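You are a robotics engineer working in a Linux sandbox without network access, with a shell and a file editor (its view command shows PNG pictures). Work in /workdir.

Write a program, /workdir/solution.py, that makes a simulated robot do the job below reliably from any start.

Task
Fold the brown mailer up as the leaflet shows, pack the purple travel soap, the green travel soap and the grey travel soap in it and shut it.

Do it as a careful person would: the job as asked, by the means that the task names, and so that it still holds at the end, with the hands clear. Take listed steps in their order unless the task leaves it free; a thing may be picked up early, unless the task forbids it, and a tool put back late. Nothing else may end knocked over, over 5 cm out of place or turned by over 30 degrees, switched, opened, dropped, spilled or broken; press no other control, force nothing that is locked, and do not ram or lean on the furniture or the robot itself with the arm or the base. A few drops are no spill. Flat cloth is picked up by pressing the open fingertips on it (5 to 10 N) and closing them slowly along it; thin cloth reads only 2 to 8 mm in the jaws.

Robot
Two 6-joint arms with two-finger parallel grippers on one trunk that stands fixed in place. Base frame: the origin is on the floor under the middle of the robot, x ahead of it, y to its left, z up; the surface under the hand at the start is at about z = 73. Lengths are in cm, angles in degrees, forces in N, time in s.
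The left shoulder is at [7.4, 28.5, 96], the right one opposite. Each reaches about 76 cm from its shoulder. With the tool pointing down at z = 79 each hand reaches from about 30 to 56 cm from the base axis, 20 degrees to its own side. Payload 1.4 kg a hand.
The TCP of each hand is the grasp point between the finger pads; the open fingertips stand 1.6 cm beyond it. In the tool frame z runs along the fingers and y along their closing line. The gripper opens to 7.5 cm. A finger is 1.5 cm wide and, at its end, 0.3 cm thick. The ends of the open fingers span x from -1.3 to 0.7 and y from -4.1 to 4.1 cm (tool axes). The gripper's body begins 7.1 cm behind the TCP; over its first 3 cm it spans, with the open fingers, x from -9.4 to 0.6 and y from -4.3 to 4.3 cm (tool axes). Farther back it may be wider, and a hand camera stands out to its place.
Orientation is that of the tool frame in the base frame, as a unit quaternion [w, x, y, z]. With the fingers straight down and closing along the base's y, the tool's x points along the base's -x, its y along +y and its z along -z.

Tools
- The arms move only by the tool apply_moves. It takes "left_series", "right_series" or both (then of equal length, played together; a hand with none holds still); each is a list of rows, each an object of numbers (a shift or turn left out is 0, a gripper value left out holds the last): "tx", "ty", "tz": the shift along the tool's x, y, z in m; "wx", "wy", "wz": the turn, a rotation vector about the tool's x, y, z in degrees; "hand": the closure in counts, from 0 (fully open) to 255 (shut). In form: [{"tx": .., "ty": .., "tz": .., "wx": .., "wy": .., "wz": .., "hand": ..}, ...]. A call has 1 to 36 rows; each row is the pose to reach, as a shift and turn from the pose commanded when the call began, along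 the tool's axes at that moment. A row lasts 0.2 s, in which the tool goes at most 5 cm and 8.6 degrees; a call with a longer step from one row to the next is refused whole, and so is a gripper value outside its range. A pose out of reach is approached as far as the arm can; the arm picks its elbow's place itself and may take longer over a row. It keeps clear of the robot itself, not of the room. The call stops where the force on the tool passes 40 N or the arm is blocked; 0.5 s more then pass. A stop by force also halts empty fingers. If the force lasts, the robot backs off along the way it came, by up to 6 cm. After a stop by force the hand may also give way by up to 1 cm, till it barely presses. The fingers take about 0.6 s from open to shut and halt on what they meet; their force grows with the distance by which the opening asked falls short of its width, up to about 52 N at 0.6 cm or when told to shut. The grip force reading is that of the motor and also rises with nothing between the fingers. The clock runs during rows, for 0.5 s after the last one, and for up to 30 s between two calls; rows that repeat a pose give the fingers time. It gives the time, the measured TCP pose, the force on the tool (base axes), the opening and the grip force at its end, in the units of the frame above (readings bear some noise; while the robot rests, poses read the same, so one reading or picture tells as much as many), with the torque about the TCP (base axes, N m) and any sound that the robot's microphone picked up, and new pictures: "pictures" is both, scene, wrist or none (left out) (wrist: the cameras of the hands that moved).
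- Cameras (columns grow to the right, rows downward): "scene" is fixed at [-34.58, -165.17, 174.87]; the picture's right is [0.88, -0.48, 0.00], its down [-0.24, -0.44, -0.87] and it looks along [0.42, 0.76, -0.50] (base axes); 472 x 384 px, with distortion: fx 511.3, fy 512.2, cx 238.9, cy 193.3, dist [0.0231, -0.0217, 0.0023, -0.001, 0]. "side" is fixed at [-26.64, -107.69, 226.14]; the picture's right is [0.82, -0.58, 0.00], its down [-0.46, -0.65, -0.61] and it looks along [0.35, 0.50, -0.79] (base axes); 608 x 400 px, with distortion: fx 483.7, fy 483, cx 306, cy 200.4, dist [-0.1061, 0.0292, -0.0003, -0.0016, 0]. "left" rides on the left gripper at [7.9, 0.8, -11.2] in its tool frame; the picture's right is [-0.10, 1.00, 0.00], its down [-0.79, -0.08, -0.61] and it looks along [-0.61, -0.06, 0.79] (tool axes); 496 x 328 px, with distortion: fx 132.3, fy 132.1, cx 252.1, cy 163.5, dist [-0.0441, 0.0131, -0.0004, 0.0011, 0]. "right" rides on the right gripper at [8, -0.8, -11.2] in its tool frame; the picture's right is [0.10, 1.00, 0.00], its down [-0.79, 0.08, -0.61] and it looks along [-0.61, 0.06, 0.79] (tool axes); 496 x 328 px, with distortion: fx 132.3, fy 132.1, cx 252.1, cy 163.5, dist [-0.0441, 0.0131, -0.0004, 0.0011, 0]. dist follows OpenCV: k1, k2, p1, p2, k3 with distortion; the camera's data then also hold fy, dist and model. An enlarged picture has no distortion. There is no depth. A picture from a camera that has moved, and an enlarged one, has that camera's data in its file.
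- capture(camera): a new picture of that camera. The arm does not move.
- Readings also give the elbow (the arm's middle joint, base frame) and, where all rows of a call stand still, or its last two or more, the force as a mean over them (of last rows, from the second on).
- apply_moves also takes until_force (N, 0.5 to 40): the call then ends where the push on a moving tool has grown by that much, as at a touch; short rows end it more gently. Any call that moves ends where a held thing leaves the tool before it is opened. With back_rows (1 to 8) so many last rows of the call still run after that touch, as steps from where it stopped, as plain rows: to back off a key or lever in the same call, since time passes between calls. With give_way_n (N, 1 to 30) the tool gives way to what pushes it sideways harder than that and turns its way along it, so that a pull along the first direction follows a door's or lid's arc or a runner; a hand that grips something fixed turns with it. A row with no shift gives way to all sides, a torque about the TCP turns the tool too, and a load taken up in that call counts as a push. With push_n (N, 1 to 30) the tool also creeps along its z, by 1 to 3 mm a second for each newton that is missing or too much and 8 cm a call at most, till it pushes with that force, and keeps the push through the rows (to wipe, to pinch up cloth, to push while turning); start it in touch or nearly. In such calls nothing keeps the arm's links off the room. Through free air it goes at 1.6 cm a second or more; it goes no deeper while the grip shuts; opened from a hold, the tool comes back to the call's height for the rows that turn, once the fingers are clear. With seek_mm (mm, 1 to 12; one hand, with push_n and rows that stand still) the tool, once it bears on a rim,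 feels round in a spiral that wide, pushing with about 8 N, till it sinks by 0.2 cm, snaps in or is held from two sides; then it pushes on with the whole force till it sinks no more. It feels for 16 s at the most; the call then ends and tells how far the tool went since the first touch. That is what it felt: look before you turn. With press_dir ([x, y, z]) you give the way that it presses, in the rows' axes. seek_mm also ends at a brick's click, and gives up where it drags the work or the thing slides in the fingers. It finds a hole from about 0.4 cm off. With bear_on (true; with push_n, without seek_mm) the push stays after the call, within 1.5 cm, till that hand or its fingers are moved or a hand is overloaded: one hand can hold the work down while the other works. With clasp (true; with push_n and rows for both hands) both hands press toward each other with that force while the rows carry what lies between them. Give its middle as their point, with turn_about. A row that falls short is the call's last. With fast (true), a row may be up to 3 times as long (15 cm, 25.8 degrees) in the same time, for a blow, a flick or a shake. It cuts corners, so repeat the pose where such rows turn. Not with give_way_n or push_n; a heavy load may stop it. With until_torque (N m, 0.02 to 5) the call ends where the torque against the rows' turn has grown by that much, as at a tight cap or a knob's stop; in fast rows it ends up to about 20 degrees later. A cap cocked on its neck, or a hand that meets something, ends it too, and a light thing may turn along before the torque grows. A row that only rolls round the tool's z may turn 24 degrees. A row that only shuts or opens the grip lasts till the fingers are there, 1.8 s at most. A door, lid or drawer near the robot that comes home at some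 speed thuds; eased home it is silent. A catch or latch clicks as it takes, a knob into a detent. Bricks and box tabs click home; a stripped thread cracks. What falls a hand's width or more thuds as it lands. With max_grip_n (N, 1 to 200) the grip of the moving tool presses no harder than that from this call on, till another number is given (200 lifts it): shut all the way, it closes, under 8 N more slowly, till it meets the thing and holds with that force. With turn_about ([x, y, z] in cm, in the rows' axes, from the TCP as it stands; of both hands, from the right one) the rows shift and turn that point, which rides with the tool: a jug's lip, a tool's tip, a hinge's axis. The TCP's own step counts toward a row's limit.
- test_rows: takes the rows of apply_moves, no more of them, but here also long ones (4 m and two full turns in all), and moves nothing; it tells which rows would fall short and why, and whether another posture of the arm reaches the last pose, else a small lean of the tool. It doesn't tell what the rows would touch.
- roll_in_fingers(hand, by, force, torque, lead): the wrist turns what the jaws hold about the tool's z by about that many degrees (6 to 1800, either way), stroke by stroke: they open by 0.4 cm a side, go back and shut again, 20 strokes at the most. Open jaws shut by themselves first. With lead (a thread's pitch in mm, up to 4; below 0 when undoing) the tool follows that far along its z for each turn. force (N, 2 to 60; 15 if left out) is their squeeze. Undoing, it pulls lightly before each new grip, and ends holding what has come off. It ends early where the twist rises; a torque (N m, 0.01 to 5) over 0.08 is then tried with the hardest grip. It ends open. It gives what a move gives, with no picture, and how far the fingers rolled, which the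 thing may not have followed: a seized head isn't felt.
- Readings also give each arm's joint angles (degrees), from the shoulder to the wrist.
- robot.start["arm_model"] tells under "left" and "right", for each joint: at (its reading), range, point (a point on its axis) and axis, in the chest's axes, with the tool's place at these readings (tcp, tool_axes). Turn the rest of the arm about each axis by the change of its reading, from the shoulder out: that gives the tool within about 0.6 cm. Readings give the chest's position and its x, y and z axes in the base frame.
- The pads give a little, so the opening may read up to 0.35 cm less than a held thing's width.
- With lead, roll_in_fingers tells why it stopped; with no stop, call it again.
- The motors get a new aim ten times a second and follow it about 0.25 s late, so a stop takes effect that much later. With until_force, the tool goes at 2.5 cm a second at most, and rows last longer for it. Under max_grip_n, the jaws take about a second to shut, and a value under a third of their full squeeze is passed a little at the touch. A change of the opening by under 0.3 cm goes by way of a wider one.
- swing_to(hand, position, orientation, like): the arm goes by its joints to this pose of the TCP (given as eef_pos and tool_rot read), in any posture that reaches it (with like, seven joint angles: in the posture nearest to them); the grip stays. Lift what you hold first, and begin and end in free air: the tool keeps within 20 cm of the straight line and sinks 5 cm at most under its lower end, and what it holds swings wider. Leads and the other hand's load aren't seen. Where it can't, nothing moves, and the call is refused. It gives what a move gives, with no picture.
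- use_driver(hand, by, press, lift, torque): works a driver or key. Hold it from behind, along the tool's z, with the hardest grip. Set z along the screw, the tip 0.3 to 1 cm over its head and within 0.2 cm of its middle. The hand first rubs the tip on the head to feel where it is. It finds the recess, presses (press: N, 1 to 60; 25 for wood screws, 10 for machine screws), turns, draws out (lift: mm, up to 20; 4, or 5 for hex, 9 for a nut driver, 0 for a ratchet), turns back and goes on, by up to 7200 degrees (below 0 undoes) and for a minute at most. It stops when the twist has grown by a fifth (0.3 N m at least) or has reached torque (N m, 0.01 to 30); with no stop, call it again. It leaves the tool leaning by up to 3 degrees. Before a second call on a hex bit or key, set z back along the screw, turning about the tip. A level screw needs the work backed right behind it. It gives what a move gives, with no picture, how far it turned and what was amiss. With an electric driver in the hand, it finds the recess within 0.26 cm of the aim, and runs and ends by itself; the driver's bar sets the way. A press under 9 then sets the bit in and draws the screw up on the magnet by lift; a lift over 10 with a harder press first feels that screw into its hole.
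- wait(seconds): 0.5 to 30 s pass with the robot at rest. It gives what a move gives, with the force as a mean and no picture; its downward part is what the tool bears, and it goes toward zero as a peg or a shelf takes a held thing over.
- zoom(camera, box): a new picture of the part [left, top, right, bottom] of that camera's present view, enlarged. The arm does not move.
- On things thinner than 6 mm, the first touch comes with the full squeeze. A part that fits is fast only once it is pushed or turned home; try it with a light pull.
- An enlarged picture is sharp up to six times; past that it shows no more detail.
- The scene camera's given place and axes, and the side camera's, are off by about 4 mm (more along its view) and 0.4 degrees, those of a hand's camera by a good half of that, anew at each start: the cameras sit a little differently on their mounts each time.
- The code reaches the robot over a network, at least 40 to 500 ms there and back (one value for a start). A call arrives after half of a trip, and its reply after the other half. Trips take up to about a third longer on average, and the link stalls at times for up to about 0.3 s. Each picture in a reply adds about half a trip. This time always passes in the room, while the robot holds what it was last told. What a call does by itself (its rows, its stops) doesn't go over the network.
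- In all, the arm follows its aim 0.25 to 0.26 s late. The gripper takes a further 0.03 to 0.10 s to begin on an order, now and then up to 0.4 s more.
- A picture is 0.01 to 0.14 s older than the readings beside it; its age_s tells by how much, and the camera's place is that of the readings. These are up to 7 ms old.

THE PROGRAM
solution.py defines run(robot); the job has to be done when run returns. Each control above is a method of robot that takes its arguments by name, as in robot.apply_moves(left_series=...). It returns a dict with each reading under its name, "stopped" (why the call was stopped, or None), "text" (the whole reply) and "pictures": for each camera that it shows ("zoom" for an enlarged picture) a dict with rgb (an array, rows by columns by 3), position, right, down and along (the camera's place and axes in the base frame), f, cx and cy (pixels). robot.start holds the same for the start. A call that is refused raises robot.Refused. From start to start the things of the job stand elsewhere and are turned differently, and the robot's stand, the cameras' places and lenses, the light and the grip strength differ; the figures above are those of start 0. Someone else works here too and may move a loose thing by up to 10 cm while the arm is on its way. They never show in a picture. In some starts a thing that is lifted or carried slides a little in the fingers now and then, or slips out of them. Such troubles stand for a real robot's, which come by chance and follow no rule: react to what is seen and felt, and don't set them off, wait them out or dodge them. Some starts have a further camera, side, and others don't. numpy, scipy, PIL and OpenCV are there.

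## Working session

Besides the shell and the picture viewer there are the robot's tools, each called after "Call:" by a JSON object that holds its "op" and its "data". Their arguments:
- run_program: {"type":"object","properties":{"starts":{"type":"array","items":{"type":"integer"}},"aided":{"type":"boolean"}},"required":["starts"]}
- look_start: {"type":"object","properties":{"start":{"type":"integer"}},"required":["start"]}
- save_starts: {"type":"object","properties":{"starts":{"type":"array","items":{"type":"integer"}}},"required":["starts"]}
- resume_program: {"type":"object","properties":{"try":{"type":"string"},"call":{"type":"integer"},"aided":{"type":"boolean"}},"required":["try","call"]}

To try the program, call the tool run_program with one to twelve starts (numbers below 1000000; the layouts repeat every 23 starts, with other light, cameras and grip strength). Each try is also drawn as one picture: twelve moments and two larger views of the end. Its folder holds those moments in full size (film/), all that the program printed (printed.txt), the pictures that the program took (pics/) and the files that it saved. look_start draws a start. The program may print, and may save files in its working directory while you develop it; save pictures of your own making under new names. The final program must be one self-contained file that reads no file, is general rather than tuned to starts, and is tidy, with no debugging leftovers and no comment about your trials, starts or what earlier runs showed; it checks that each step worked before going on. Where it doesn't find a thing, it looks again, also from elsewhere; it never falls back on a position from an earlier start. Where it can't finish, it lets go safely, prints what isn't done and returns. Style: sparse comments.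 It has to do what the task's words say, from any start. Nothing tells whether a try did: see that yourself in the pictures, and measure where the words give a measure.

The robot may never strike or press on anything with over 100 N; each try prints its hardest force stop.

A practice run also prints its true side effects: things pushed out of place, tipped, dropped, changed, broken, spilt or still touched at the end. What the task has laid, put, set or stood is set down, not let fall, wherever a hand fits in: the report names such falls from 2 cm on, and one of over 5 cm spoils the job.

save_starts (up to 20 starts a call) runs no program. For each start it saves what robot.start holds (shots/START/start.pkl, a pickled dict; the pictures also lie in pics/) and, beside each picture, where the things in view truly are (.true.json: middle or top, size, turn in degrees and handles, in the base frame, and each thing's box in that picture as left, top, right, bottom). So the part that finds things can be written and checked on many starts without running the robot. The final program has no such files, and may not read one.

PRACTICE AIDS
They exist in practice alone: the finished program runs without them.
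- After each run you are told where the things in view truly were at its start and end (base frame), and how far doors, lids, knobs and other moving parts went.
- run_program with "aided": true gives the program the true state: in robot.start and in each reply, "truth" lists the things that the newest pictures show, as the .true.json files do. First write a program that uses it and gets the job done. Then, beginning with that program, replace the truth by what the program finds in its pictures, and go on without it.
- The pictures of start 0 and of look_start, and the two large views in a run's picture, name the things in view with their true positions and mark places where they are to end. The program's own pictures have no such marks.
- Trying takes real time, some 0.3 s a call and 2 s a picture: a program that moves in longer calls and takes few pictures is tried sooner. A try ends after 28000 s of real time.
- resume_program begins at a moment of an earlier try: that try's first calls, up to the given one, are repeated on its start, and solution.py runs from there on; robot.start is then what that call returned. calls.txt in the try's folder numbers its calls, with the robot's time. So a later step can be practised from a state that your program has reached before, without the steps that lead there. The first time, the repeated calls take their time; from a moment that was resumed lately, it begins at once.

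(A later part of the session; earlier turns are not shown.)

```bash
cd /workdir; cat src/f_fold.py
```

```text
from e_slide import *

SIDE_OF = {1: 'right', -1: 'left'}
LETTER = {1: 'R', -1: 'L'}
PALM = np.array([0.6, 0, -7.1])


def on_wall(k, angle, x, r, off):
    """A point of the front (k = -1) or back wall: r from its crease, off outside its middle plane."""
    c, s = np.cos(np.radians(angle)), np.sin(np.radians(angle))
    return np.array([x, k * (5.4 + r * c + off * s), CARD / 2 + r * s - off * c])


class Folder(Mover):
    """The single folds. Poses are written for the box's right side; k = -1 mirrors them."""

    def tool(self, k, point, z, x, tip=TIP):
        m = np.array([k, 1, 1])
        return self.sight.box @ tip_at(m * point, axes(m * z, m * x), tip)

    def push(self, k, force):
        return self.sight.box[:3, :3] @ (np.array([k, 1, 1]) * force)

    def pry_pose(self, x, lean, height):
        R = rot([1, 0, 0], 2.2)
        return self.tool(1, [x, -5.55, height], R @ [-lean, 0, -1], R @ [1, 0, 0], [0.55, -3.85, 1.5])

    def pry(self, x, lean, rise):
        """One fingertip pins the front crease; the other grips the wall's edge and lifts it a little, by friction."""
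        arm, axis, out = self.arms['right'], -self.sight.box[:3, 0], -self.sight.box[:3, 1]

        def tip(which=1.0):
            return np.array([0.55, -which * (self.width('right') / 2 + 0.1), 1.5])

        def bear(T, which, force=20):
            return arm.within(arm.pressing(T, tip(which), -force * UP))

        def state(tag):
            self.note(tag, self.tip_in_box('right', tip()).round(2), self.tip_in_box('right', tip(-1)).round(2), self.width('right'))

        self.travel('right', self.pry_pose(x, lean, 2.5 + self.sight.angles['front'] / 9), OPEN)
        box = self.sight.box
        self.look(0.7, {'front': 3}, SIDES)
        if gap(box, self.sight.box)[0] > 2.5:
            raise Trouble('the blank has been moved')
        self.settle('right', self.pry_pose(x, lean, 1.3))
        self.move('right', [pose(-UP) @ self.command['right'], bear(self.sight.aim('right', self.pry_pose(x, lean, 0.1)), 0.3)], speed=0.7)
        for left in (2, 1, 0):
            for _ in range(2):
                self.move('right', [bear(self.reading('right'), 0.3)])
            self.jaws('right', 5.0, grip=11)
            state('shut')
            short = OPEN - self.width('right')
            if not (left and 0.5 < short < 1.8):
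                break
            T = self.reading('right')
            raised, step = turn(apply(T, tip(-1)), axis, -4) @ T, pose(-out * short / 2)
            self.move('right', [bear(raised, -1, 14), bear(step @ raised, -1, 14)], [5.0, OPEN], speed=0.8)
            self.move('right', [bear(step @ T, 0.3)], speed=0.8)
        T, width = self.reading('right'), self.width('right')
        self.move('right', [bear(turn(apply(T, tip()), axis, a) @ T, 1) for a in np.linspace(0, rise, 7)])
        self.brace = 'right', self.where('right'), -20 * UP, tip()
        state('rolled')
        self.mark('rolled')
        return width - 0.5 < self.width('right') > 5.5

    def lift_front(self, rise):
        """The left hand slides a finger under the pried edge and bends the wall half up."""
        attitude, opening = (92, 22, 90), 5.0
        tip = TIP - [0, np.sign(facing(-1, *attitude)[2, 1]) * (opening / 2 + 0.15), 0]
        x, lean = max(((x, lean) for lean in (0.6, 0.45, 0.3, 0.17) for x in (5, 2.7)),
                      key=lambda option: self.elbow_room('right', self.pry_pose(*option, 2.5)))
        self.travel('left', self.spot(-1, [8.5, -16.5, 1.5], attitude, tip), opening)
        if self.pry(x, lean, rise):
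            self.lead(-1, [[8.5, y, z] for y, z in ((-15.5, 0.3), (-14.5, 0.15), (-10.6, 0.15))], attitude,
                      [0 * UP, -2 * UP, [0, 1, -1.5]], 0.8, tip)
            self.mark('under', 'left', tip)
            self.jaws('right', OPEN)
            self.bend('left', self.wall_stage(-1, -1, 8.5, {0: attitude}, 5.7, tip), np.linspace(14, 68, 5), 3, tip)
            self.lead(-1, [[8.5, -16, 3]], attitude, tip=tip)
            self.sight.angles['front'] = 35
        self.move('right', [self.aim('right', self.pry_pose(x, lean, 0.3))], OPEN, 2.5)
        self.move('right', [self.aim('right', self.pry_pose(x, lean, height)) for height in (3, 7)], speed=2.5)

    def spot(self, k, point, attitude, tip=TIP):
        return self.sight.box @ tip_at(np.array([k, 1, 1]) * point, facing(k, *attitude), tip)

    def lead(self, k, path, attitude, force=(0, 0, 0), speed=1.2, tip=TIP):
        """Leads the fingertips through points of the box's frame."""
        side = SIDE_OF[k]
        attitude, force = np.broadcast_to(attitude, (len(path), 3)), np.broadcast_to(force, (len(path), 3))
        return self.move(side, [self.aim(side, self.spot(k, p, a, tip), self.push(k, f), tip) for p, a, f in zip(path, attitude, force)],
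                         speed=speed)

    def hold(self, k, spot, attitude, force, height=1.0):
        point = np.array([*spot, CARD])
        back = -slant(*attitude[:2])
        self.travel(SIDE_OF[k], self.spot(k, point + height * UP + 3 * back, attitude), 0)
        self.lead(k, [point + height * UP], attitude)
        self.lead(k, [point - 0.2 * UP, point], attitude, [0 * UP, -force * UP], 0.5)
        self.held = k, point, attitude
        self.brace = SIDE_OF[k], self.spot(k, point, attitude), -force * UP, TIP

    def unhold(self):
        k, point, attitude = self.held
        self.lead(k, [point, point + UP - 5 * slant(*attitude[:2])], attitude)

    def tip_in_box(self, side, tip=TIP):
        return apply(inv(self.sight.box) @ self.where(side), tip)

    def press(self, side, stages, speed=1.2, openings=None, tip=TIP):
        """Leads one hand through poses at which it exerts forces, while the holding hand bears against them."""
        holder, T, force, point = self.brace
        return self.together({side: [self.aim(side, P, f, tip) for P, f in stages],
                              holder: [self.aim(holder, T, force - f * [1, 1, 0], point) for _, f in stages]},
                             {} if openings is None else {side: openings}, speed)

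    def bend(self, side, stage, angles, dwell, tip=TIP, limit=16):
        """Folds a panel against a load that is learnt on the way. stage(angle) gives pose, normal and expected load."""
        extra = 0.0
        for angle in np.r_[angles, [angles[-1]] * 4]:
            T, normal, load = stage(angle)
            self.press(side, [(T, normal * (load + extra))], tip=tip)
            lag = (apply(T, tip) - apply(self.where(side), tip)) @ normal
            self.note(round(angle), self.tip_in_box(side, tip).round(1), round(lag, 2), round(load + extra, 1), self.tip_in_box(other(side)).round(1))
            if angle == angles[-1] and lag < 0.2:
                break
            give = normal @ np.linalg.solve(self.arms[side].stiffness(T, tip), normal)
            extra = np.clip(extra + np.clip(0.7 * lag / give, -2, 2), -load, limit - load)
        self.wait(dwell)
        self.mark('peak')
        back = [stage(a) for a in np.linspace(angle, 0.6 * angle - 15, 9)]
        self.press(side, [(T, n * (load + extra) * max(0, 1 - i / 6)) for i, (T, n, _) in enumerate(back)], tip=tip)

    def wall_stage(self, k, wall, x, attitudes, r=6.1, tip=TIP):
        def stage(angle):
            attitude = [np.interp(angle, list(attitudes), v) for v in zip(*attitudes.values())]
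            normal = self.push(k, on_wall(wall, angle, 0, 0, 0) - on_wall(wall, angle, 0, 0, 1))
            return self.spot(k, on_wall(wall, angle, x, r, 0.35), attitude, tip), normal, 2 + angle / 25
        return stage

    def under_lid(self):
        rest, presser, rod = self.sight.angles['front'], (85, 66, 0), (75 - heading(self.sight.box), 18, 90)
        arc = [on_wall(-1, a, 0, 5.3, -0.25) for a in np.linspace(rest + 8, 0, 7)]
        self.travel('right', self.spot(1, [4, 32, 3], rod), 0)
        self.travel('left', self.spot(-1, arc[0] + 4 * UP, presser), 0)
        self.lead(-1, arc[:1], presser)
        self.lead(-1, arc, presser, np.outer(np.linspace(0, 4, 7), -UP), 0.3)
        self.lead(1, [[1.5, 15.5, 2.2]], rod)
        self.mark('under', 'right')
        self.lead(-1, arc[::-1] + [arc[0] + 3 * UP], presser, speed=0.8)
        self.hold(-1, (-1, -1.5), (90, 52, 90), 17, 3)
        self.mark('holding', 'left')

    def bend_front(self, y, attitude, peak, dwell):
        x = max((2.5, 0, -2.5), key=lambda x: self.elbow_room('right', self.spot(1, [x, y, CARD], attitude)))
        self.hold(1, (x, y), attitude, 15)
        stage = self.wall_stage(-1, -1, 5 - x, {30: (95, 19, 90), 95: (97, 21, 90), 148: (105, 30, 90)})
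        start = self.sight.angles['front'] - 6
        self.travel('left', pose(-3 * self.sight.box[:3, 1]) @ stage(start)[0], 0)
        self.bend('left', stage, np.linspace(start, peak, 2 + int((peak - start) / 14)), dwell)
        self.sight.angles['front'] = max(start, 0.62 * (peak - 14))
        self.lead(-1, [[5 - x, -13, 5]], (95, 22, 90))
        self.mark('front')
        self.lead(1, [[x, y, CARD], [x, 0.8 * y, 4], [x + 0.5, 0.3 * y, 11]], attitude, speed=2)

    def grip_front(self, k, dip=65, x=4.5):
        side, attitude = SIDE_OF[k], (180, dip, 0)
        x = max((x, 2.5, -2.5), key=lambda x: min(2.5, self.elbow_room(side, self.spot(k, [x, -5.4, 4.5], attitude))))
        grasp = self.spot(k, [x, -5.4, 4.5], attitude)
        self.travel(side, self.spot(k, [x, -6, 9], attitude), 4.5)
        self.lead(k, [[x, -5.8, 4.5]], attitude)
        self.move(side, [self.aim(side, grasp)], 0, grip=200)
        self.wait(1)
        self.gripped = side, inv(self.sight.box) @ grasp

    def shift_box(self, goal, press=1.5, lean=0):
        side, grasp = self.gripped
        box, grasp = self.sight.box, turn([0, -5.4, 0], [1, 0, 0], lean) @ grasp
        self.move(side, [self.aim(side, blend(box, goal, u) @ grasp, -press * UP) for u in np.linspace(0, 1, 7)[1:]])
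        self.sight.box = goal
        self.brace = side, goal @ grasp, -press * UP, TIP

    def let_go(self):
        (side, grasp), self.gripped = self.gripped, None
        self.jaws(side, 3.5)
        self.move(side, [self.aim(side, pose(5 * UP) @ self.sight.box @ grasp)])

    def fold_ear(self, k, wall, peak=150):
        name = ('ear_b' if wall > 0 else 'ear_f') + LETTER[k]
        angle, start = self.sight.angles['back' if wall > 0 else 'front'], min(self.sight.angles[name], 20)

        def attitude(a):
            return np.interp(a, [30, 110], [165, 148]) if wall > 0 else 172, 27, 90

        def point(a, r=3.7, off=0.6):
            c, s = np.cos(np.radians(a)), np.sin(np.radians(a))
            return on_wall(wall, angle, 10 + r * c + off * s, 1.3, off * c - r * s)

        def stage(a, load):
            return self.spot(k, point(a), attitude(a)), self.push(k, unit(point(a, off=0) - point(a))) * load

        self.travel(SIDE_OF[k], self.spot(k, point(start, 7, 3), attitude(0)), 0)
        self.lead(k, [point(start, 3.7, 2.5), point(start)], attitude(0))
        self.mark('at ear', SIDE_OF[k])
        self.press(SIDE_OF[k], [stage(a, np.clip(a / 20, 0, 2.5)) for a in np.linspace(start, peak, 12)])
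        self.wait(3)
        self.mark('ear peak', SIDE_OF[k])
        self.press(SIDE_OF[k], [stage(a, 0) for a in (110, 90, 70)])
        self.lead(k, [point(40, 5.5), point(30, 8)], attitude(0), speed=2)
        self.sight.angles[name] = 83

    def jaw_pose(self, k, point, dip, opening=0, lean=27):
        """The hand points in at the side wall, jaws above each other, with the lower fingertip at the point."""
        z = slant(180, dip) + [0, np.tan(np.radians(lean)), 0]
        return self.tool(k, point, z, np.array([0, -1.0, 0]), TIP - [0, k * (opening / 2 + 0.15), 0])

    def under_side(self, k):
        side, flat = SIDE_OF[k], self.sight.box
        self.travel(side, self.jaw_pose(k, [29, -3.5, 1.5], 24), 0)
        self.shift_box(flat @ turn([-k * 10.33, 0, 0], [0, -k, 0], 16), 0)
        tilted, self.sight.box = self.sight.box, flat
        self.mark('tilt')
        self.move(side, [self.aim(side, self.jaw_pose(k, [21, -2, 1.3], 23))])
        self.sight.box = tilted
        self.shift_box(flat, 9, 8)
        self.mark('lowered', side)

    def side_sweep(self, k, stages, y=-0.5, lean=27):
        """stages: the outer wall's angle, the lower fingertip's height on it, the hand's dip, its push and its opening."""
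        poses = []
        for angle, r, dip, load, opening in stages:
            c, s = np.cos(np.radians(angle)), np.sin(np.radians(angle))
            poses.append((self.jaw_pose(k, [10.33 + r * c + 0.3 * s, y, 0.15 + r * s - 0.3 * c], dip, opening, lean),
                          self.push(k, [-s * load, 0, c * load])))
        self.press(SIDE_OF[k], poses, openings=[s[-1] for s in stages])
        self.mark(str(stages[-1]), SIDE_OF[k])

    def raise_side(self, k):
        side = SIDE_OF[k]
        self.side_sweep(k, [(12, 8, 23, 1, 0), (20, 6.2, 23, 1, 0), (40, 6, 23, 2, 0), (60, 6, 24, 2, 0), (75, 6, 25, 2.5, 0), (90, 6, 27, 3, 0)])

    def leave_side(self, k):
        self.side_sweep(k, [(70, 6, 25, 1.5, 0), (50, 6, 23, 0.5, 0), (35, 7, 23, 0, 0)])
        self.move(SIDE_OF[k], [self.aim(SIDE_OF[k], self.jaw_pose(k, [23, -1, 4], 24))], speed=3)
        self.sight.angles['outer' + LETTER[k]] = 38

    def roll_side(self, k):
        """Rolls the inner wall over between the open jaws, and keeps the double wall pinched."""
        side, self.clicks = SIDE_OF[k], 0
        self.travel(side, self.jaw_pose(k, [23, -1, 2], 24), 0)
        self.side_sweep(k, [(15, 8.5, 24, 0, 0), (25, 6.5, 24, 0, 2), (45, 5.5, 24, 0.5, 6), (60, 5.5, 24, 1, 6), (75, 5.5, 26, 1.5, 6),
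                            (90, 5.5, 30, 2, 6), (90, 5.5, 45, 2, 6), (90, 5.5, 65, 2, 6)])
        self.side_sweep(k, [(90, 5.5, 78, 2, 6.6), (90, 4.3, 90, 1, 6.2), (90, 3, 90, 0, 5.2), (90, 2, 90, 0, 3.9)], 1.0, 32)
        self.side_sweep(k, [(90, 1.5, 90, 0, 2.4), (90, 1.3, 90, 0, 1.6)], 1.5, 36)
        self.sight.angles.update({'outer' + LETTER[k]: 90, 'top' + LETTER[k]: 80, 'inner' + LETTER[k]: 100,
                                  'ear_f' + LETTER[k]: 90, 'ear_b' + LETTER[k]: 90})
        self.clamp_side(k)

    def bear_on_side(self, k, force, opening, grip=None):
        side, seat = SIDE_OF[k], self.jaw_pose(k, [10.33, 1.5, 1.3], 90, 0.4, 36)
        self.move(side, [self.aim(side, seat, -force * UP, PALM, (13, 22))], opening, 0.8, grip)
        self.brace = side, seat, -force * UP, TIP
        self.mark('f%d %s' % (force, opening), side)

    def clamp_side(self, k):
        self.bear_on_side(k, 0, 0, 200)
        self.bear_on_side(k, 0, 1.4)
        self.bear_on_side(k, 8, 1.4)
        self.bear_on_side(k, 8, 0, 8)

    def seat_side(self, k):
        """Presses the top down with the palm; the tabs click as the jaws let the inner wall slide."""
        for attempt in range(3):
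            if attempt:
                self.clamp_side(k)
            self.bear_on_side(k, 29, 0)
            self.bear_on_side(k, 29, 1.4)
            self.bear_on_side(k, 8, 1.4)
            if self.clicks >= 2:
                break
        self.bear_on_side(k, 8, 0, 30)
        self.sight.angles.update({'top' + LETTER[k]: 90, 'inner' + LETTER[k]: 90})

    def right_back_wall(self, k):
        """Pinches this side's back ear and draws the back wall upright by it."""
        side, angle = SIDE_OF[k], self.sight.angles['back']

        def pinch(x, r=2.5):
            return self.jaw_pose(k, on_wall(1, angle, x + 0.15, r, -3.0), 90, 0, 12)

        self.travel(side, pinch(11, 9), 4.5)
        self.move(side, [self.aim(side, T) for T in (pinch(11), pinch(10))], [4.5, 2])
        self.jaws(side, 0)
        self.mark('pinched', side)
        box = self.sight.box
        T = box @ turn([0, 5.4, 0], [1, 0, 0], 88.5 - angle) @ inv(box) @ pinch(10)
        self.move(side, [self.aim(side, T)])
        self.brace = side, T, 0 * UP, TIP
        self.mark('back', side)

    def mark(self, *a):
        pass

    def note(self, *a):
        pass
```

```bash
cd /workdir; cat src/g_lid.py src/h_job.py src/x_lab.py
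```

```text
from f_fold import *


class Closer(Folder):
    """Packs the mailer and shuts it."""

    def free_side(self, k):
        side = SIDE_OF[k]
        self.bear_on_side(k, 0, 2.4)
        T = self.where(side)
        self.move(side, [self.aim(side, pose(d * UP - d * T[:3, 2] / 2) @ T) for d in (2, 7)], speed=2)

    def soap_grasp(self, side, soap, flips=(1, -1)):
        """The upright grasp on a soap at that pose that leaves the arm most room, or None."""
        clearances = self.room_check(side, OPEN)
        grasps = [soap @ tip_at([0, 0, -0.25], axes([-0.17 * flip, 0, -1], [flip, 0, 0]), np.array([-1, 0, 1.5])) for flip in flips]
        rooms = [min(clearances(pose(h * UP) @ T)[[0, 2]].min() for h in (0, 8)) for T in grasps]
        return grasps[np.argmax(rooms)] if max(rooms) > 1.2 else None

    def holds_soap(self, side):
        return abs(self.width(side) - SOAP[1] + 0.15) < 0.5

    def pick(self, kind):
        """Tells whether the soap is now in the hand."""
        side = self.soap_side(kind)
        self.travel(side, pose(7 * UP) @ self.soap_grasp(side, self.soaps[kind]), OPEN)
        if self.look_at_soap(side, kind) > 2:
            return False
        grasp = self.soap_grasp(side, self.soaps[kind])
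        if grasp is None or gap(grasp, self.where(side))[1] > 25:
            return False
        self.move(side, [self.aim(side, pose(h * UP) @ grasp) for h in (3.5, 0)])
        self.jaws(side, 0, grip=20)
        if not self.holds_soap(side):
            self.jaws(side, OPEN)
            self.move(side, [self.aim(side, pose(7 * UP) @ grasp)])
            return False
        self.carrying = self.soaps.pop(kind)
        return True

    def set_down(self, side, goal):
        if not (self.holds_soap(side) and self.move(side, [self.aim(side, pose(-0.2 * UP) @ goal)]) and self.holds_soap(side)):
            raise Trouble('a soap slipped')
        self.mark('placed', side)
        self.carrying = None
        self.jaws(side, 5.8)

    def pack(self, kind):
        """Carries a soap low over the table, lifts it over the side wall and sets it on the others."""
        side = self.soap_side(kind)
        if not self.pick(kind):
            return
        grasp, under = self.where(side), [F[2, 3] + SOAP[2] for F in self.packed if abs(F[0, 3]) < 7]
        place = pose([0, 0.3, max(under, default=CARD + SOAP[2] / 2)])
        try:
            goal = self.soap_grasp(side, self.sight.box @ place)
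            if goal is None:
                raise Trouble('the mailer is out of reach')
            above = pose((10.7 - place[2, 3]) * UP) @ goal
            self.move(side, [self.aim(side, pose(3 * UP) @ grasp)], speed=2)
            beside = pose([0, 20 * OUTWARD[side], -6.8]) @ above
            if self.holds_soap(side) and self.room_check(side, SOAP[1])(beside).min() > 0.8:
                self.travel(side, beside)
            if self.holds_soap(side):
                self.travel(side, above)
                self.settle(side, above, 0.25)
            self.set_down(side, goal)
        except Trouble:
            self.soaps[kind] = self.carrying
            if self.holds_soap(side):
                self.put_back(side, kind, grasp)
                raise
            self.find_fallen(side, kind)
            return
        self.packed.append(place)
        self.move(side, [self.aim(side, above)], speed=2.5)

    def put_back(self, side, kind, grasp):
        soap = self.soaps.pop(kind)
        try:
            self.travel(side, pose(3 * UP) @ grasp)
            self.set_down(side, grasp)
        finally:
            self.soaps[kind], self.carrying = soap, None

    def find_fallen(self, side, kind):
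        """After a slip: the soap lies in the mailer or somewhere on the table."""
        self.carrying, T = None, self.where(side)
        self.move(side, [self.aim(side, pose(max(1, TABLE + 14 - T[2, 3]) * UP) @ T)], speed=2.5)
        self.jaws(side, OPEN)
        views, floor = [self.capture(side)], hull(apply(self.sight.box, [[x, y, 0] for x in (-7, 7) for y in (-3, 3)]))
        inner, score = max((find_soap(views, kind, floor, TABLE + CARD + n * SOAP[2]) for n in range(len(self.packed) + 1)),
                           key=lambda found: found[1])
        outer, other_score = find_soap(views, kind, disc(T[:3, 3], 16))
        if score > max(SURE - 0.1, other_score - 0.1):
            del self.soaps[kind]
            self.packed.append(inv(self.sight.box) @ inner)
        else:
            self.soaps[kind] = outer if other_score > SURE else self.seek_soap(side, kind)
        self.note('fallen', kind, score, other_score)

    def panel(self, name, **angles):
        return self.sight.box @ panel_frames({**self.sight.angles, **angles})[name]

    def fold_wing(self, k, peak=171):
        """One finger leads the wing round; the other stays behind the lid, and the jaws press the fold."""
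        side, lid, m = SIDE_OF[k], self.panel('lid'), np.array([k, 1, 1])
        z = rot([0, 1, 0], -15) @ [-np.cos(0.35), -np.sin(0.35), 0]
        R = axes(m * z, m * (rot([0, 1, 0], -15) @ [np.sin(0.35), -np.cos(0.35), 0]))
        front = np.sign(R[2, 1])

        def stage(angle, load, d=4.4, off=0.35, room=0.8):
            c, s = np.cos(np.radians(angle)), np.sin(np.radians(angle))
            point = m * [9.22 + d * c + off * s, 18.6, CARD / 2 + d * s - off * c]
            opening = max(0, (point - m * [9.22, 18.6, 0]) @ R[:, 1] * front - 0.15 + room)
            T = lid @ tip_at(point, R, TIP + [0, front * (opening / 2 + 0.15), 0])
            return T, lid[:3, :3] @ (m * [-s, 0, c]) * load, opening

        def run(stages):
            self.press(side, [s[:2] for s in stages], openings=[s[2] for s in stages])

        self.travel(side, stage(0, 0, 8.5, 2.2)[0], 0)
        run([stage(0, 0, 4.4, 2.2), stage(0, 0)] + [stage(a, 0.6 + a / 60) for a in range(15, 61, 15)])
        self.mark('60', side)
        run([stage(a, 0.6 + a / 60) for a in range(75, 106, 15)] + [stage(120, 2.6, 5), stage(135, 2.6, 5.5)])
        self.mark('135', side)
        run([(T, self.push(k, [-2, 0, 0]), w) for T, _, w in (stage(150, 0, 5.2, 0.15, 0.3), stage(peak, 0, 5, 0.15, 0))])
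        self.wait(6)
        self.mark('peak', side)
        run([stage(a, 0, 5) for a in (140, 120, 100, 80)] + [stage(50, 0, 7)])
        self.mark('off', side)
        self.sight.angles['wing' + LETTER[k]] = 90

    def crease_tuck(self, k, peak=100):
        """Pinches the tuck and turns it down."""
        side = SIDE_OF[k]

        def pinch(angle, d=3.5, behind=0):
            F = self.panel('tuck', tuck=angle)
            return F @ tip_at([k * 2, 23.18 + d, CARD / 2 - behind], axes([-0.8 * k, -1, 0], [k, 0, 0]))

        self.travel(side, pinch(30, 8, 2), OPEN)
        self.move(side, [self.aim(side, pinch(30, 3.5, 2))])
        self.mark('around', side)
        self.move(side, [self.aim(side, pinch(30, 3.5, b)) for b in (1, 0)], [3, 0], 0.3, 20)
        self.mark('pinched', side)
        self.move(side, [self.aim(side, pinch(a)) for a in np.linspace(30, peak, 8)])
        self.mark('peak', side)
        rest = 0.62 * (peak - 14)
        self.move(side, [self.aim(side, pinch(a)) for a in np.linspace(peak, rest, 5)])
        self.jaws(side, 4)
        self.move(side, [self.aim(side, pinch(rest, 10))])
        self.sight.angles['tuck'] = rest
        self.mark('off', side)

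    def shut_lid(self, k):
        """Leads lid and tuck down between the open jaws till the tuck is behind the front wall."""
        side, back = SIDE_OF[k], self.sight.angles['back']

        def ridge(rise, tuck, lift=0, free=0, a=2.5, b=4.3):
            angles = {**self.sight.angles, 'lid': 180 - back - rise, 'tuck': tuck}
            F = panel_frames(angles)
            front, rear = apply(F['tuck'], [0, 23.18 + b, -lift]), apply(F['lid'], [0, 23.18 - a, -lift - free])
            line = unit(rear - front)
            dip = min(np.degrees(np.arctan2(line[1], line[2])), np.interp(rise, [55, 108], [78, 52]))
            R = axes(slant(90, dip) - [0.5 * k, 0, 0], [k, 0, 0])
            up = np.sign(R[1, 1])
            opening = min(OPEN, (rear - front) @ R[:, 1] * up)
            return self.sight.box @ tip_at(front, R, TIP - [0, up * opening / 2, 0]), opening

        def run(stages, force=0):
            self.move(side, [self.aim(side, T, -force * UP) for T, _ in stages], [w for _, w in stages], 1.0, 200)
            self.mark(str(len(stages)), side)

        rise, tuck = 180 - back - self.sight.angles['lid'], self.sight.angles['tuck']
        self.travel(side, ridge(rise, tuck, 2, 9)[0], OPEN)
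        run([ridge(r, t, 0, 9) for r, t in zip(np.linspace(rise, 60, 6), np.linspace(tuck, tuck + 12, 6))])
        run([ridge(52, 75, 0, 2), ridge(48, 90, 0, 0.5), ridge(47, 102), ridge(46, 112)])
        run([ridge(r, 112) for r in (40, 35, 30, 26)], 1)
        self.sight.angles['back'] = 91

        def seat(rise, tuck, opening=None):
            F = panel_frames({**self.sight.angles, 'lid': 89 - rise, 'tuck': tuck})
            front, rear = apply(F['tuck'], [0, 26.68, 0]), apply(F['lid'], [0, 20.68, 0])
            R = axes(slant(90, 45) - [0.5 * k, 0, 0], [k, 0, 0])
            up = np.sign(R[1, 1])
            opening = opening or (rear - front) @ R[:, 1] * up
            return self.sight.box @ tip_at(rear, R, TIP + [0, up * opening / 2, 0]), opening

        run([seat(32, 115), seat(26, 112)], 4)
        run([seat(24, 110, 5.5)], 4)
        run([seat(r, 100, OPEN) for r in (24, 18, 12, 6, 0)], 5)
        run([seat(0, 100, OPEN)], 10)
        self.wait(3)
        run([seat(0, 100, OPEN)])
        self.move(side, [pose(6 * UP) @ self.command[side]])
        self.sight.angles.update(lid=90, tuck=90)
from g_lid import *

WALLS = {'back': 5, 'lid': 5, 'front': 5}
OUTERS = {**WALLS, 'outerR': 5, 'outerL': 5}


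class Job(Closer):
    """The steps of the leaflet. Each checks its result, and can be begun anew with both hands free."""

    def measure(self, *folds):
        self.look(1.5, {**WALLS, **dict.fromkeys(folds, 10)})

    def insist(self, step, name, least, also=()):
        """Repeats a fold till the pictures show that it stands at that angle at least."""
        for attempt in range(4):
            if self.sight.angles[name] > least:
                return
            if attempt == 3:
                raise Trouble('the fold "%s" springs back too far' % name)
            step(attempt)
            self.measure(name, *also)

    def put_aside(self, kind, keep_off):
        """One move of a soap toward a place off these outlines; without any, toward an easy grasp."""
        side = self.soap_side(kind)
        for place, slides in self.soap_places(kind, keep_off):
            if slides:
                self.slide_soap(kind, place)
                return True
            if self.soap_grasp(side, self.soaps[kind]) is not None:
                break
        return False

    def clear_table(self, goal):
        lanes = [hull([[x, y] for x in (31, goal[0, 3] + 9) for y in (-40, 40)]), disc(goal[:3, 3], 27), disc(np.array([41, 0]), 28)]
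        for _ in range(12):
            keep_off = self.sweep(goal) + lanes
            in_way = [kind for kind, soap in self.soaps.items()
                      if distance(keep_off, np.vstack([soap_outline(soap), soap[:2, 3]])).min() < 0.8]
            if not in_way:
                return
            if not any(self.put_aside(kind, keep_off) for kind in sorted(in_way, key=lambda k: -abs(self.soaps[k][1, 3]))):
                break
        raise Trouble('the soaps could not be put out of the way')

    def drag_into_place(self):
        goal = self.work_place()
        for _ in range(14):
            self.clear_table(goal)
            if max(np.divide(gap(self.sight.box, goal), [2, 5])) < 1 and self.flat_room(self.sight.box) > 1:
                return
            self.drag_blank(self.next_stroke(self.sight.box, goal))
        raise Trouble('the blank could not be laid out')

    def lay_out(self):
        self.drag_into_place()
        self.check_soaps()
        self.clear_table(self.work_place())

    def start_front(self):
        if self.sight.angles['front'] < 12 and max(np.divide(gap(self.sight.box, self.work_place()), [3.5, 8])) > 1:
            self.drag_into_place()
        self.insist(lambda attempt: self.lift_front((10, 8, 11)[attempt]), 'front', 25)

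    def raise_back(self):
        def fold(_):
            self.start_front()
            self.under_lid()
            self.sight.angles['front'] -= 5
            azimuth = 75 - heading(self.sight.box)
            attitudes = {angle: (azimuth, dip, 90) for angle, dip in ((45, 17), (95, 20), (120, 35), (148, 50))}
            self.bend('right', self.wall_stage(1, 1, 1, attitudes), np.linspace(44, 148, 10), 12)
            self.unhold()
            self.lead(1, [[3, 18, 9]], (azimuth, 25, 90))
            self.sight.angles.update(back=79, lid=-12)
            self.park('left')
        self.insist(fold, 'back', 64)

    def raise_front(self):
        def finish(attempt):
            self.bend_front(3.7, (150, 62, -32), 146 + 3 * attempt, 12)
            self.park('left')
        self.insist(lambda _: self.bend_front(0, (180, 60, 0), 105, 1), 'front', 45)
        self.insist(finish, 'front', 78, ['ear_fL', 'ear_fR'])

    def take(self, k, dip=65, force=6):
        """Grips the front wall, unless this hand has it already, and brings the box in front of the robot."""
        if not self.gripped:
            self.grip_front(k, dip)
            self.shift_box(on_table(41, -k, -90), force)
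            self.look(1.5, WALLS)

    def fold_ears(self, k):
        def fold(wall):
            self.take(-k)
            self.fold_ear(k, wall)
        for wall, name in ((-1, 'ear_f'), (1, 'ear_b')):
            self.insist(lambda _: fold(wall), name + LETTER[k], 58)

    def ears_left(self):
        self.fold_ears(-1)
        self.hand_over()

    def ears_right(self):
        self.fold_ears(1)

    def hand_over(self):
        if self.gripped:
            side = self.gripped[0]
            self.let_go()
            self.park(side)
            self.look(1.0, WALLS)

    def fold_outer(self, k, dip):
        def fold(_):
            self.take(-k, dip)
            self.under_side(k)
            self.raise_side(k)
            self.leave_side(k)
        self.insist(fold, 'outer' + LETTER[k], 25)

    def outer_right(self):
        self.fold_outer(1, 65)
        self.hand_over()

    def outer_left(self):
        self.fold_outer(-1, 78)
        if self.gripped:
            self.let_go()
        self.look(1.0, OUTERS)

    def unlocked(self):
        return [k for k in (-1, 1) if self.sight.angles['outer' + LETTER[k]] < 80]

    def lock_sides(self):
        """For the first double wall the other hand keeps the back wall upright, then the front wall."""
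        todo = self.unlocked()
        if len(todo) == 2:
            self.right_back_wall(1)
            self.sight.angles['back'] = 87
            self.look(1.0, OUTERS)
            self.roll_side(-1)
            self.jaws('right', 3)
            self.move('right', [pose(8 * UP) @ self.command['right']])
            self.look(1.0, {**WALLS, 'outerR': 5})
            self.grip_front(1, 72, 6)
            self.seat_side(-1)
            self.let_go()
            self.look(1.0, {**WALLS, 'outerR': 5})
        elif todo:
            self.take(-todo[0], 72)
        if todo:
            self.roll_side(todo[-1])
            self.seat_side(todo[-1])
            self.sight.angles['front'] = 89
            for k in todo[::-1]:
                self.free_side(k)
            self.park(SIDE_OF[todo[-1]])
            self.hand_over()
            self.measure('outerR', 'outerL')
        if self.unlocked():
            raise Trouble('a side wall did not lock')

    def pack_soaps(self):
        for _ in range(16):
            if not self.soaps:
                self.park_both()
                self.look(1.0, WALLS)
                return
            kind = min(self.soaps, key=lambda k: (self.soap_side(k), self.soaps[k][0, 3]))
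            side = self.soap_side(kind)
            if abs(self.where(other(side))[1, 3]) < 25:
                self.park(other(side))
            if self.soap_grasp(side, self.soaps[kind]) is None:
                self.put_aside(kind, [])
            else:
                self.pack(kind)
        raise Trouble('the soaps could not be packed')

    def fold_wings(self):
        def fold(k, attempt):
            self.take(-k, 65, 5)
            self.fold_wing(k, 171 + 2 * attempt)
            self.park(SIDE_OF[k])
        for k in (1, -1):
            self.insist(lambda attempt: fold(k, attempt), 'wing' + LETTER[k], 76)
            self.hand_over()

    def fold_tuck(self):
        self.insist(lambda _: self.crease_tuck(1), 'tuck', 30)

    def shut(self):
        def lead_down(_):
            self.shut_lid(1)
            self.park('right')
            self.wait(5)
        self.insist(lead_down, 'lid', 84, ['tuck'])

    def recover(self, folds):
        """Frees both hands and measures the mailer anew."""
        self.gripped = None
        for side in SIDES:
            try:
                self.withdraw(side)
            except Trouble:
                pass
        self.park_both()
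        if self.table is not None:
            self.measure(*folds)

    STEPS = {
        'survey': (), 'lay_out': (), 'start_front': ('front',), 'raise_back': ('front', 'back'),
        'raise_front': ('front', 'ear_fL', 'ear_fR'), 'ears_left': ('front', 'ear_fL', 'ear_bL'), 'ears_right': ('ear_fR', 'ear_bR'),
        'outer_right': ('outerR',), 'outer_left': ('outerL',), 'lock_sides': ('back', 'outerR', 'outerL', 'innerR', 'innerL'),
        'pack_soaps': (), 'fold_wings': ('wingR', 'wingL'), 'fold_tuck': ('tuck',), 'shut': ('lid', 'tuck'),
    }

    def perform(self, name):
        for attempt in range(4):
            try:
                if attempt:
                    self.recover(self.STEPS[name])
                return getattr(self, name)()
            except Trouble as trouble:
                self.report(name, trouble)
                if attempt == 3:
                    raise

    def report(self, name, trouble):
        print('%s: %s' % (name.replace('_', ' '), trouble))
import pickle,json,os,traceback
from h_job import *
from x_dev import say,true_angles,true_base,SHORT
from c_vis0 import true_box
DRY=os.environ.get('DRY')
class Counted:
    def __init__(s,robot,n=0): s.r=robot;s.n=n;s.start=robot.start;s.Refused=robot.Refused;s.truth={};s.base=None;s.soaps=[];s.last=robot.start
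    def __getattr__(s,k):
        f=getattr(s.r,k)
        def g(**kw):
            s.n+=1;r=f(**kw)
            extra=[l for l in r['text'].split('\n') if l and not l.startswith(('t:','stops so far','left_','right_','chest','head pan','left joints allow','right joints allow'))]
            if k!='zoom' and k!='capture' and (extra or r['stopped']): say('   !',s.n,k,' | '.join(extra) or r['stopped'])
            s.last=r
            if k!='zoom' and k!='capture':
                with open('forces.txt','a') as o: print(s.n,k,r['t'],*[(h[0],r[h+'_ft_force'],r[h+'_gripper_width'],r[h+'_grip_force'],np.round(r[h+'_joint angles']).astype(int).tolist()) for h in SIDES],file=o)
            if r.get('truth'):
                s.truth.update(true_angles(r));s.base=true_base(r) or s.base
                s.soaps=[t for t in r['truth'] if t['name']=='travel soap'] or s.soaps
            return r
        return g
def save(job,name):
    r=job.robot;job.robot=None
    pickle.dump((r.n,job),open(name+'.pkl','wb'));job.robot=r
    say('== next',name,r.n,'t',job.reply['t'])
def restore(robot,path):
    n,job=pickle.load(open('/workdir/runs/'+path+'.pkl','rb'));job.robot=Counted(robot,n);job.__class__=Job;job.clicks=0
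    if DRY: robot.T=dict(job.command);robot.w=dict(job.opening);job.reply=robot.reply()
    return job
def write(job,v,tag):
    os.makedirs('snaps',exist_ok=True)
    im=v.picture['rgb'].copy();cv2.putText(im,'%d %s'%(job.robot.n,tag),(4,18),0,0.6,(255,255,0),1,cv2.LINE_AA)
    cv2.imwrite('snaps/%04d.png'%job.robot.n,im[...,::-1])
def snap(job,tag,cam=None,at=(0,3,4),size=50,keys=None):
    r=job.robot;r.truth={};r.base=None
    P=apply(job.sight.box,np.array(at)+np.array([[1,0,0],[-1,0,0],[0,1,0],[0,-1,0],[0,0,.6],[0,0,-.3]])*size*0.4)
    if cam is None:
        def seen(n):
            L=copy(job.lenses[n]);L.spheres=np.vstack([job.spheres(s) for s in SIDES]);return L.clear(spread(job.sight.frames(),*PATCHES)).mean()
        cam=max(job.fixed,key=seen)
    v=job.picture(cam,P)
    if v is not None: write(job,v,tag)
    b=r.base
    say('#',r.n,tag,b and (b[0][:2],b[1],b[2]),{k:round(v) for k,v in r.truth.items() if abs(v)>1.5 and (not keys or k in keys)})
def tipinfo(job,side,tip=TIP):
    B=job.sight.box
    return 'tip',apply(inv(B)@job.where(side),tip).round(2),'F',(B[:3,:3].T@job.arms[side].exerted(job.command[side],job.reading(side),tip)).round(1),'w',job.width(side)
CAM=dict(at=(0,3,4),size=46);LOUD=dict(mark=True,note=True)
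def _mark(job,tag,side=None,tip=TIP):
    if LOUD['mark']:
        snap(job,tag,**CAM)
        if side: say('     ',*tipinfo(job,side,tip))
Rig.mark=Folder.mark=_mark
Rig.note=Folder.note=lambda j,*a: LOUD['note'] and say('     ',*a)
def closeup(job,side,tag,tip,size=9,keys=None):
    r=job.robot;r.truth={}
    v=job.picture(side,apply(job.where(side),np.array(tip)+np.array([[1,0,0],[-1,0,0],[0,1,0],[0,-1,0]])*size*0.2));write(job,v,tag)
    say('#',r.n,tag,{k:round(v) for k,v in r.truth.items() if abs(v)>0.6 and (not keys or k in keys)},*tipinfo(job,side,tip),job.reply[side+'_grip_force'])
Folder.closeup=lambda j,*a,**k: LOUD.get('close') and closeup(j,*a,**k)
_look=Rig.look
def look(job,slide=1.0,doubts={},*a,**k):
    if DRY: return None
    r=job.robot;r.truth={};r.base=None;n=r.n
    f=_look(job,slide,doubts,*a,**k);S=job.sight;b=r.base
    say('  look',n,S.box[:2,3].round(1),round(heading(S.box)),'true',b and (b[0][:2],b[1]),'%.2f'%f.share,' '.join('%s %d/%s'%(k,round(S.angles[k]),round(r.truth[k]) if k in r.truth else '?') for k in HINGES if doubts.get(k,0)>=10 or abs(S.angles[k]-r.truth.get(k,S.angles[k]))>5 or k in ('front','back')))
    if os.environ.get('KEEP') or LOUD.get('keep'):
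        os.makedirs('looks',exist_ok=True);pickle.dump(([(v.name,v.picture,v.reading,v.spheres,v.tint) for v,_ in f.jitters],job.before,slide,doubts,dict(r.truth),b),open('looks/%04d.pkl'%n,'wb'))
    return f
def look2(job,*a,**k):
    import copy as C;job.before=C.deepcopy(job.sight)
    try: return look(job,*a,**k)
    finally: job.before=None
Rig.look=look2
_las=Mover.look_at_soap
def las(job,side,kind):
    if DRY: return 0
    d=_las(job,side,kind);F=job.soaps[kind];t=min(job.robot.soaps,key=lambda t:np.linalg.norm(F[:3,3]-t['centre']),default=None)
    say('  soap',job.robot.n,kind,'off %.1f'%d,F[:2,3].round(1),round(heading(F)),'true',t and (t['centre'],t['yaw']));return d
Mover.look_at_soap=las
def _report(j,name,e):
    say('TROUBLE',name,j.robot.n,e,[f.name for f in traceback.extract_tb(e.__traceback__)][1:]);snap(j,'trouble',**CAM)
    if LOUD.get('stop'): raise e
Job.report=_report
def play(robot,path=None,until=None,first=None,loud=()):
    j=restore(robot,path) if path else Job(Counted(robot))
    if not hasattr(j,'packed'): j.packed=[];j.gripped=None
    names=list(Job.STEPS);first=first or (path.split('/')[1] if path else names[0])
    for name in names[names.index(first):]:
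        save(j,name)
        if name==until: break
        LOUD.update(mark=name in loud,note=name in loud)
        try: j.perform(name)
        except Trouble as e: say('GIVEN UP');break
        if not LOUD['mark']: snap(j,name,keys=['-'] if name!='shut' else None,**CAM)
    else: say('DONE',j.robot.n,j.reply['t'])
    return j
```

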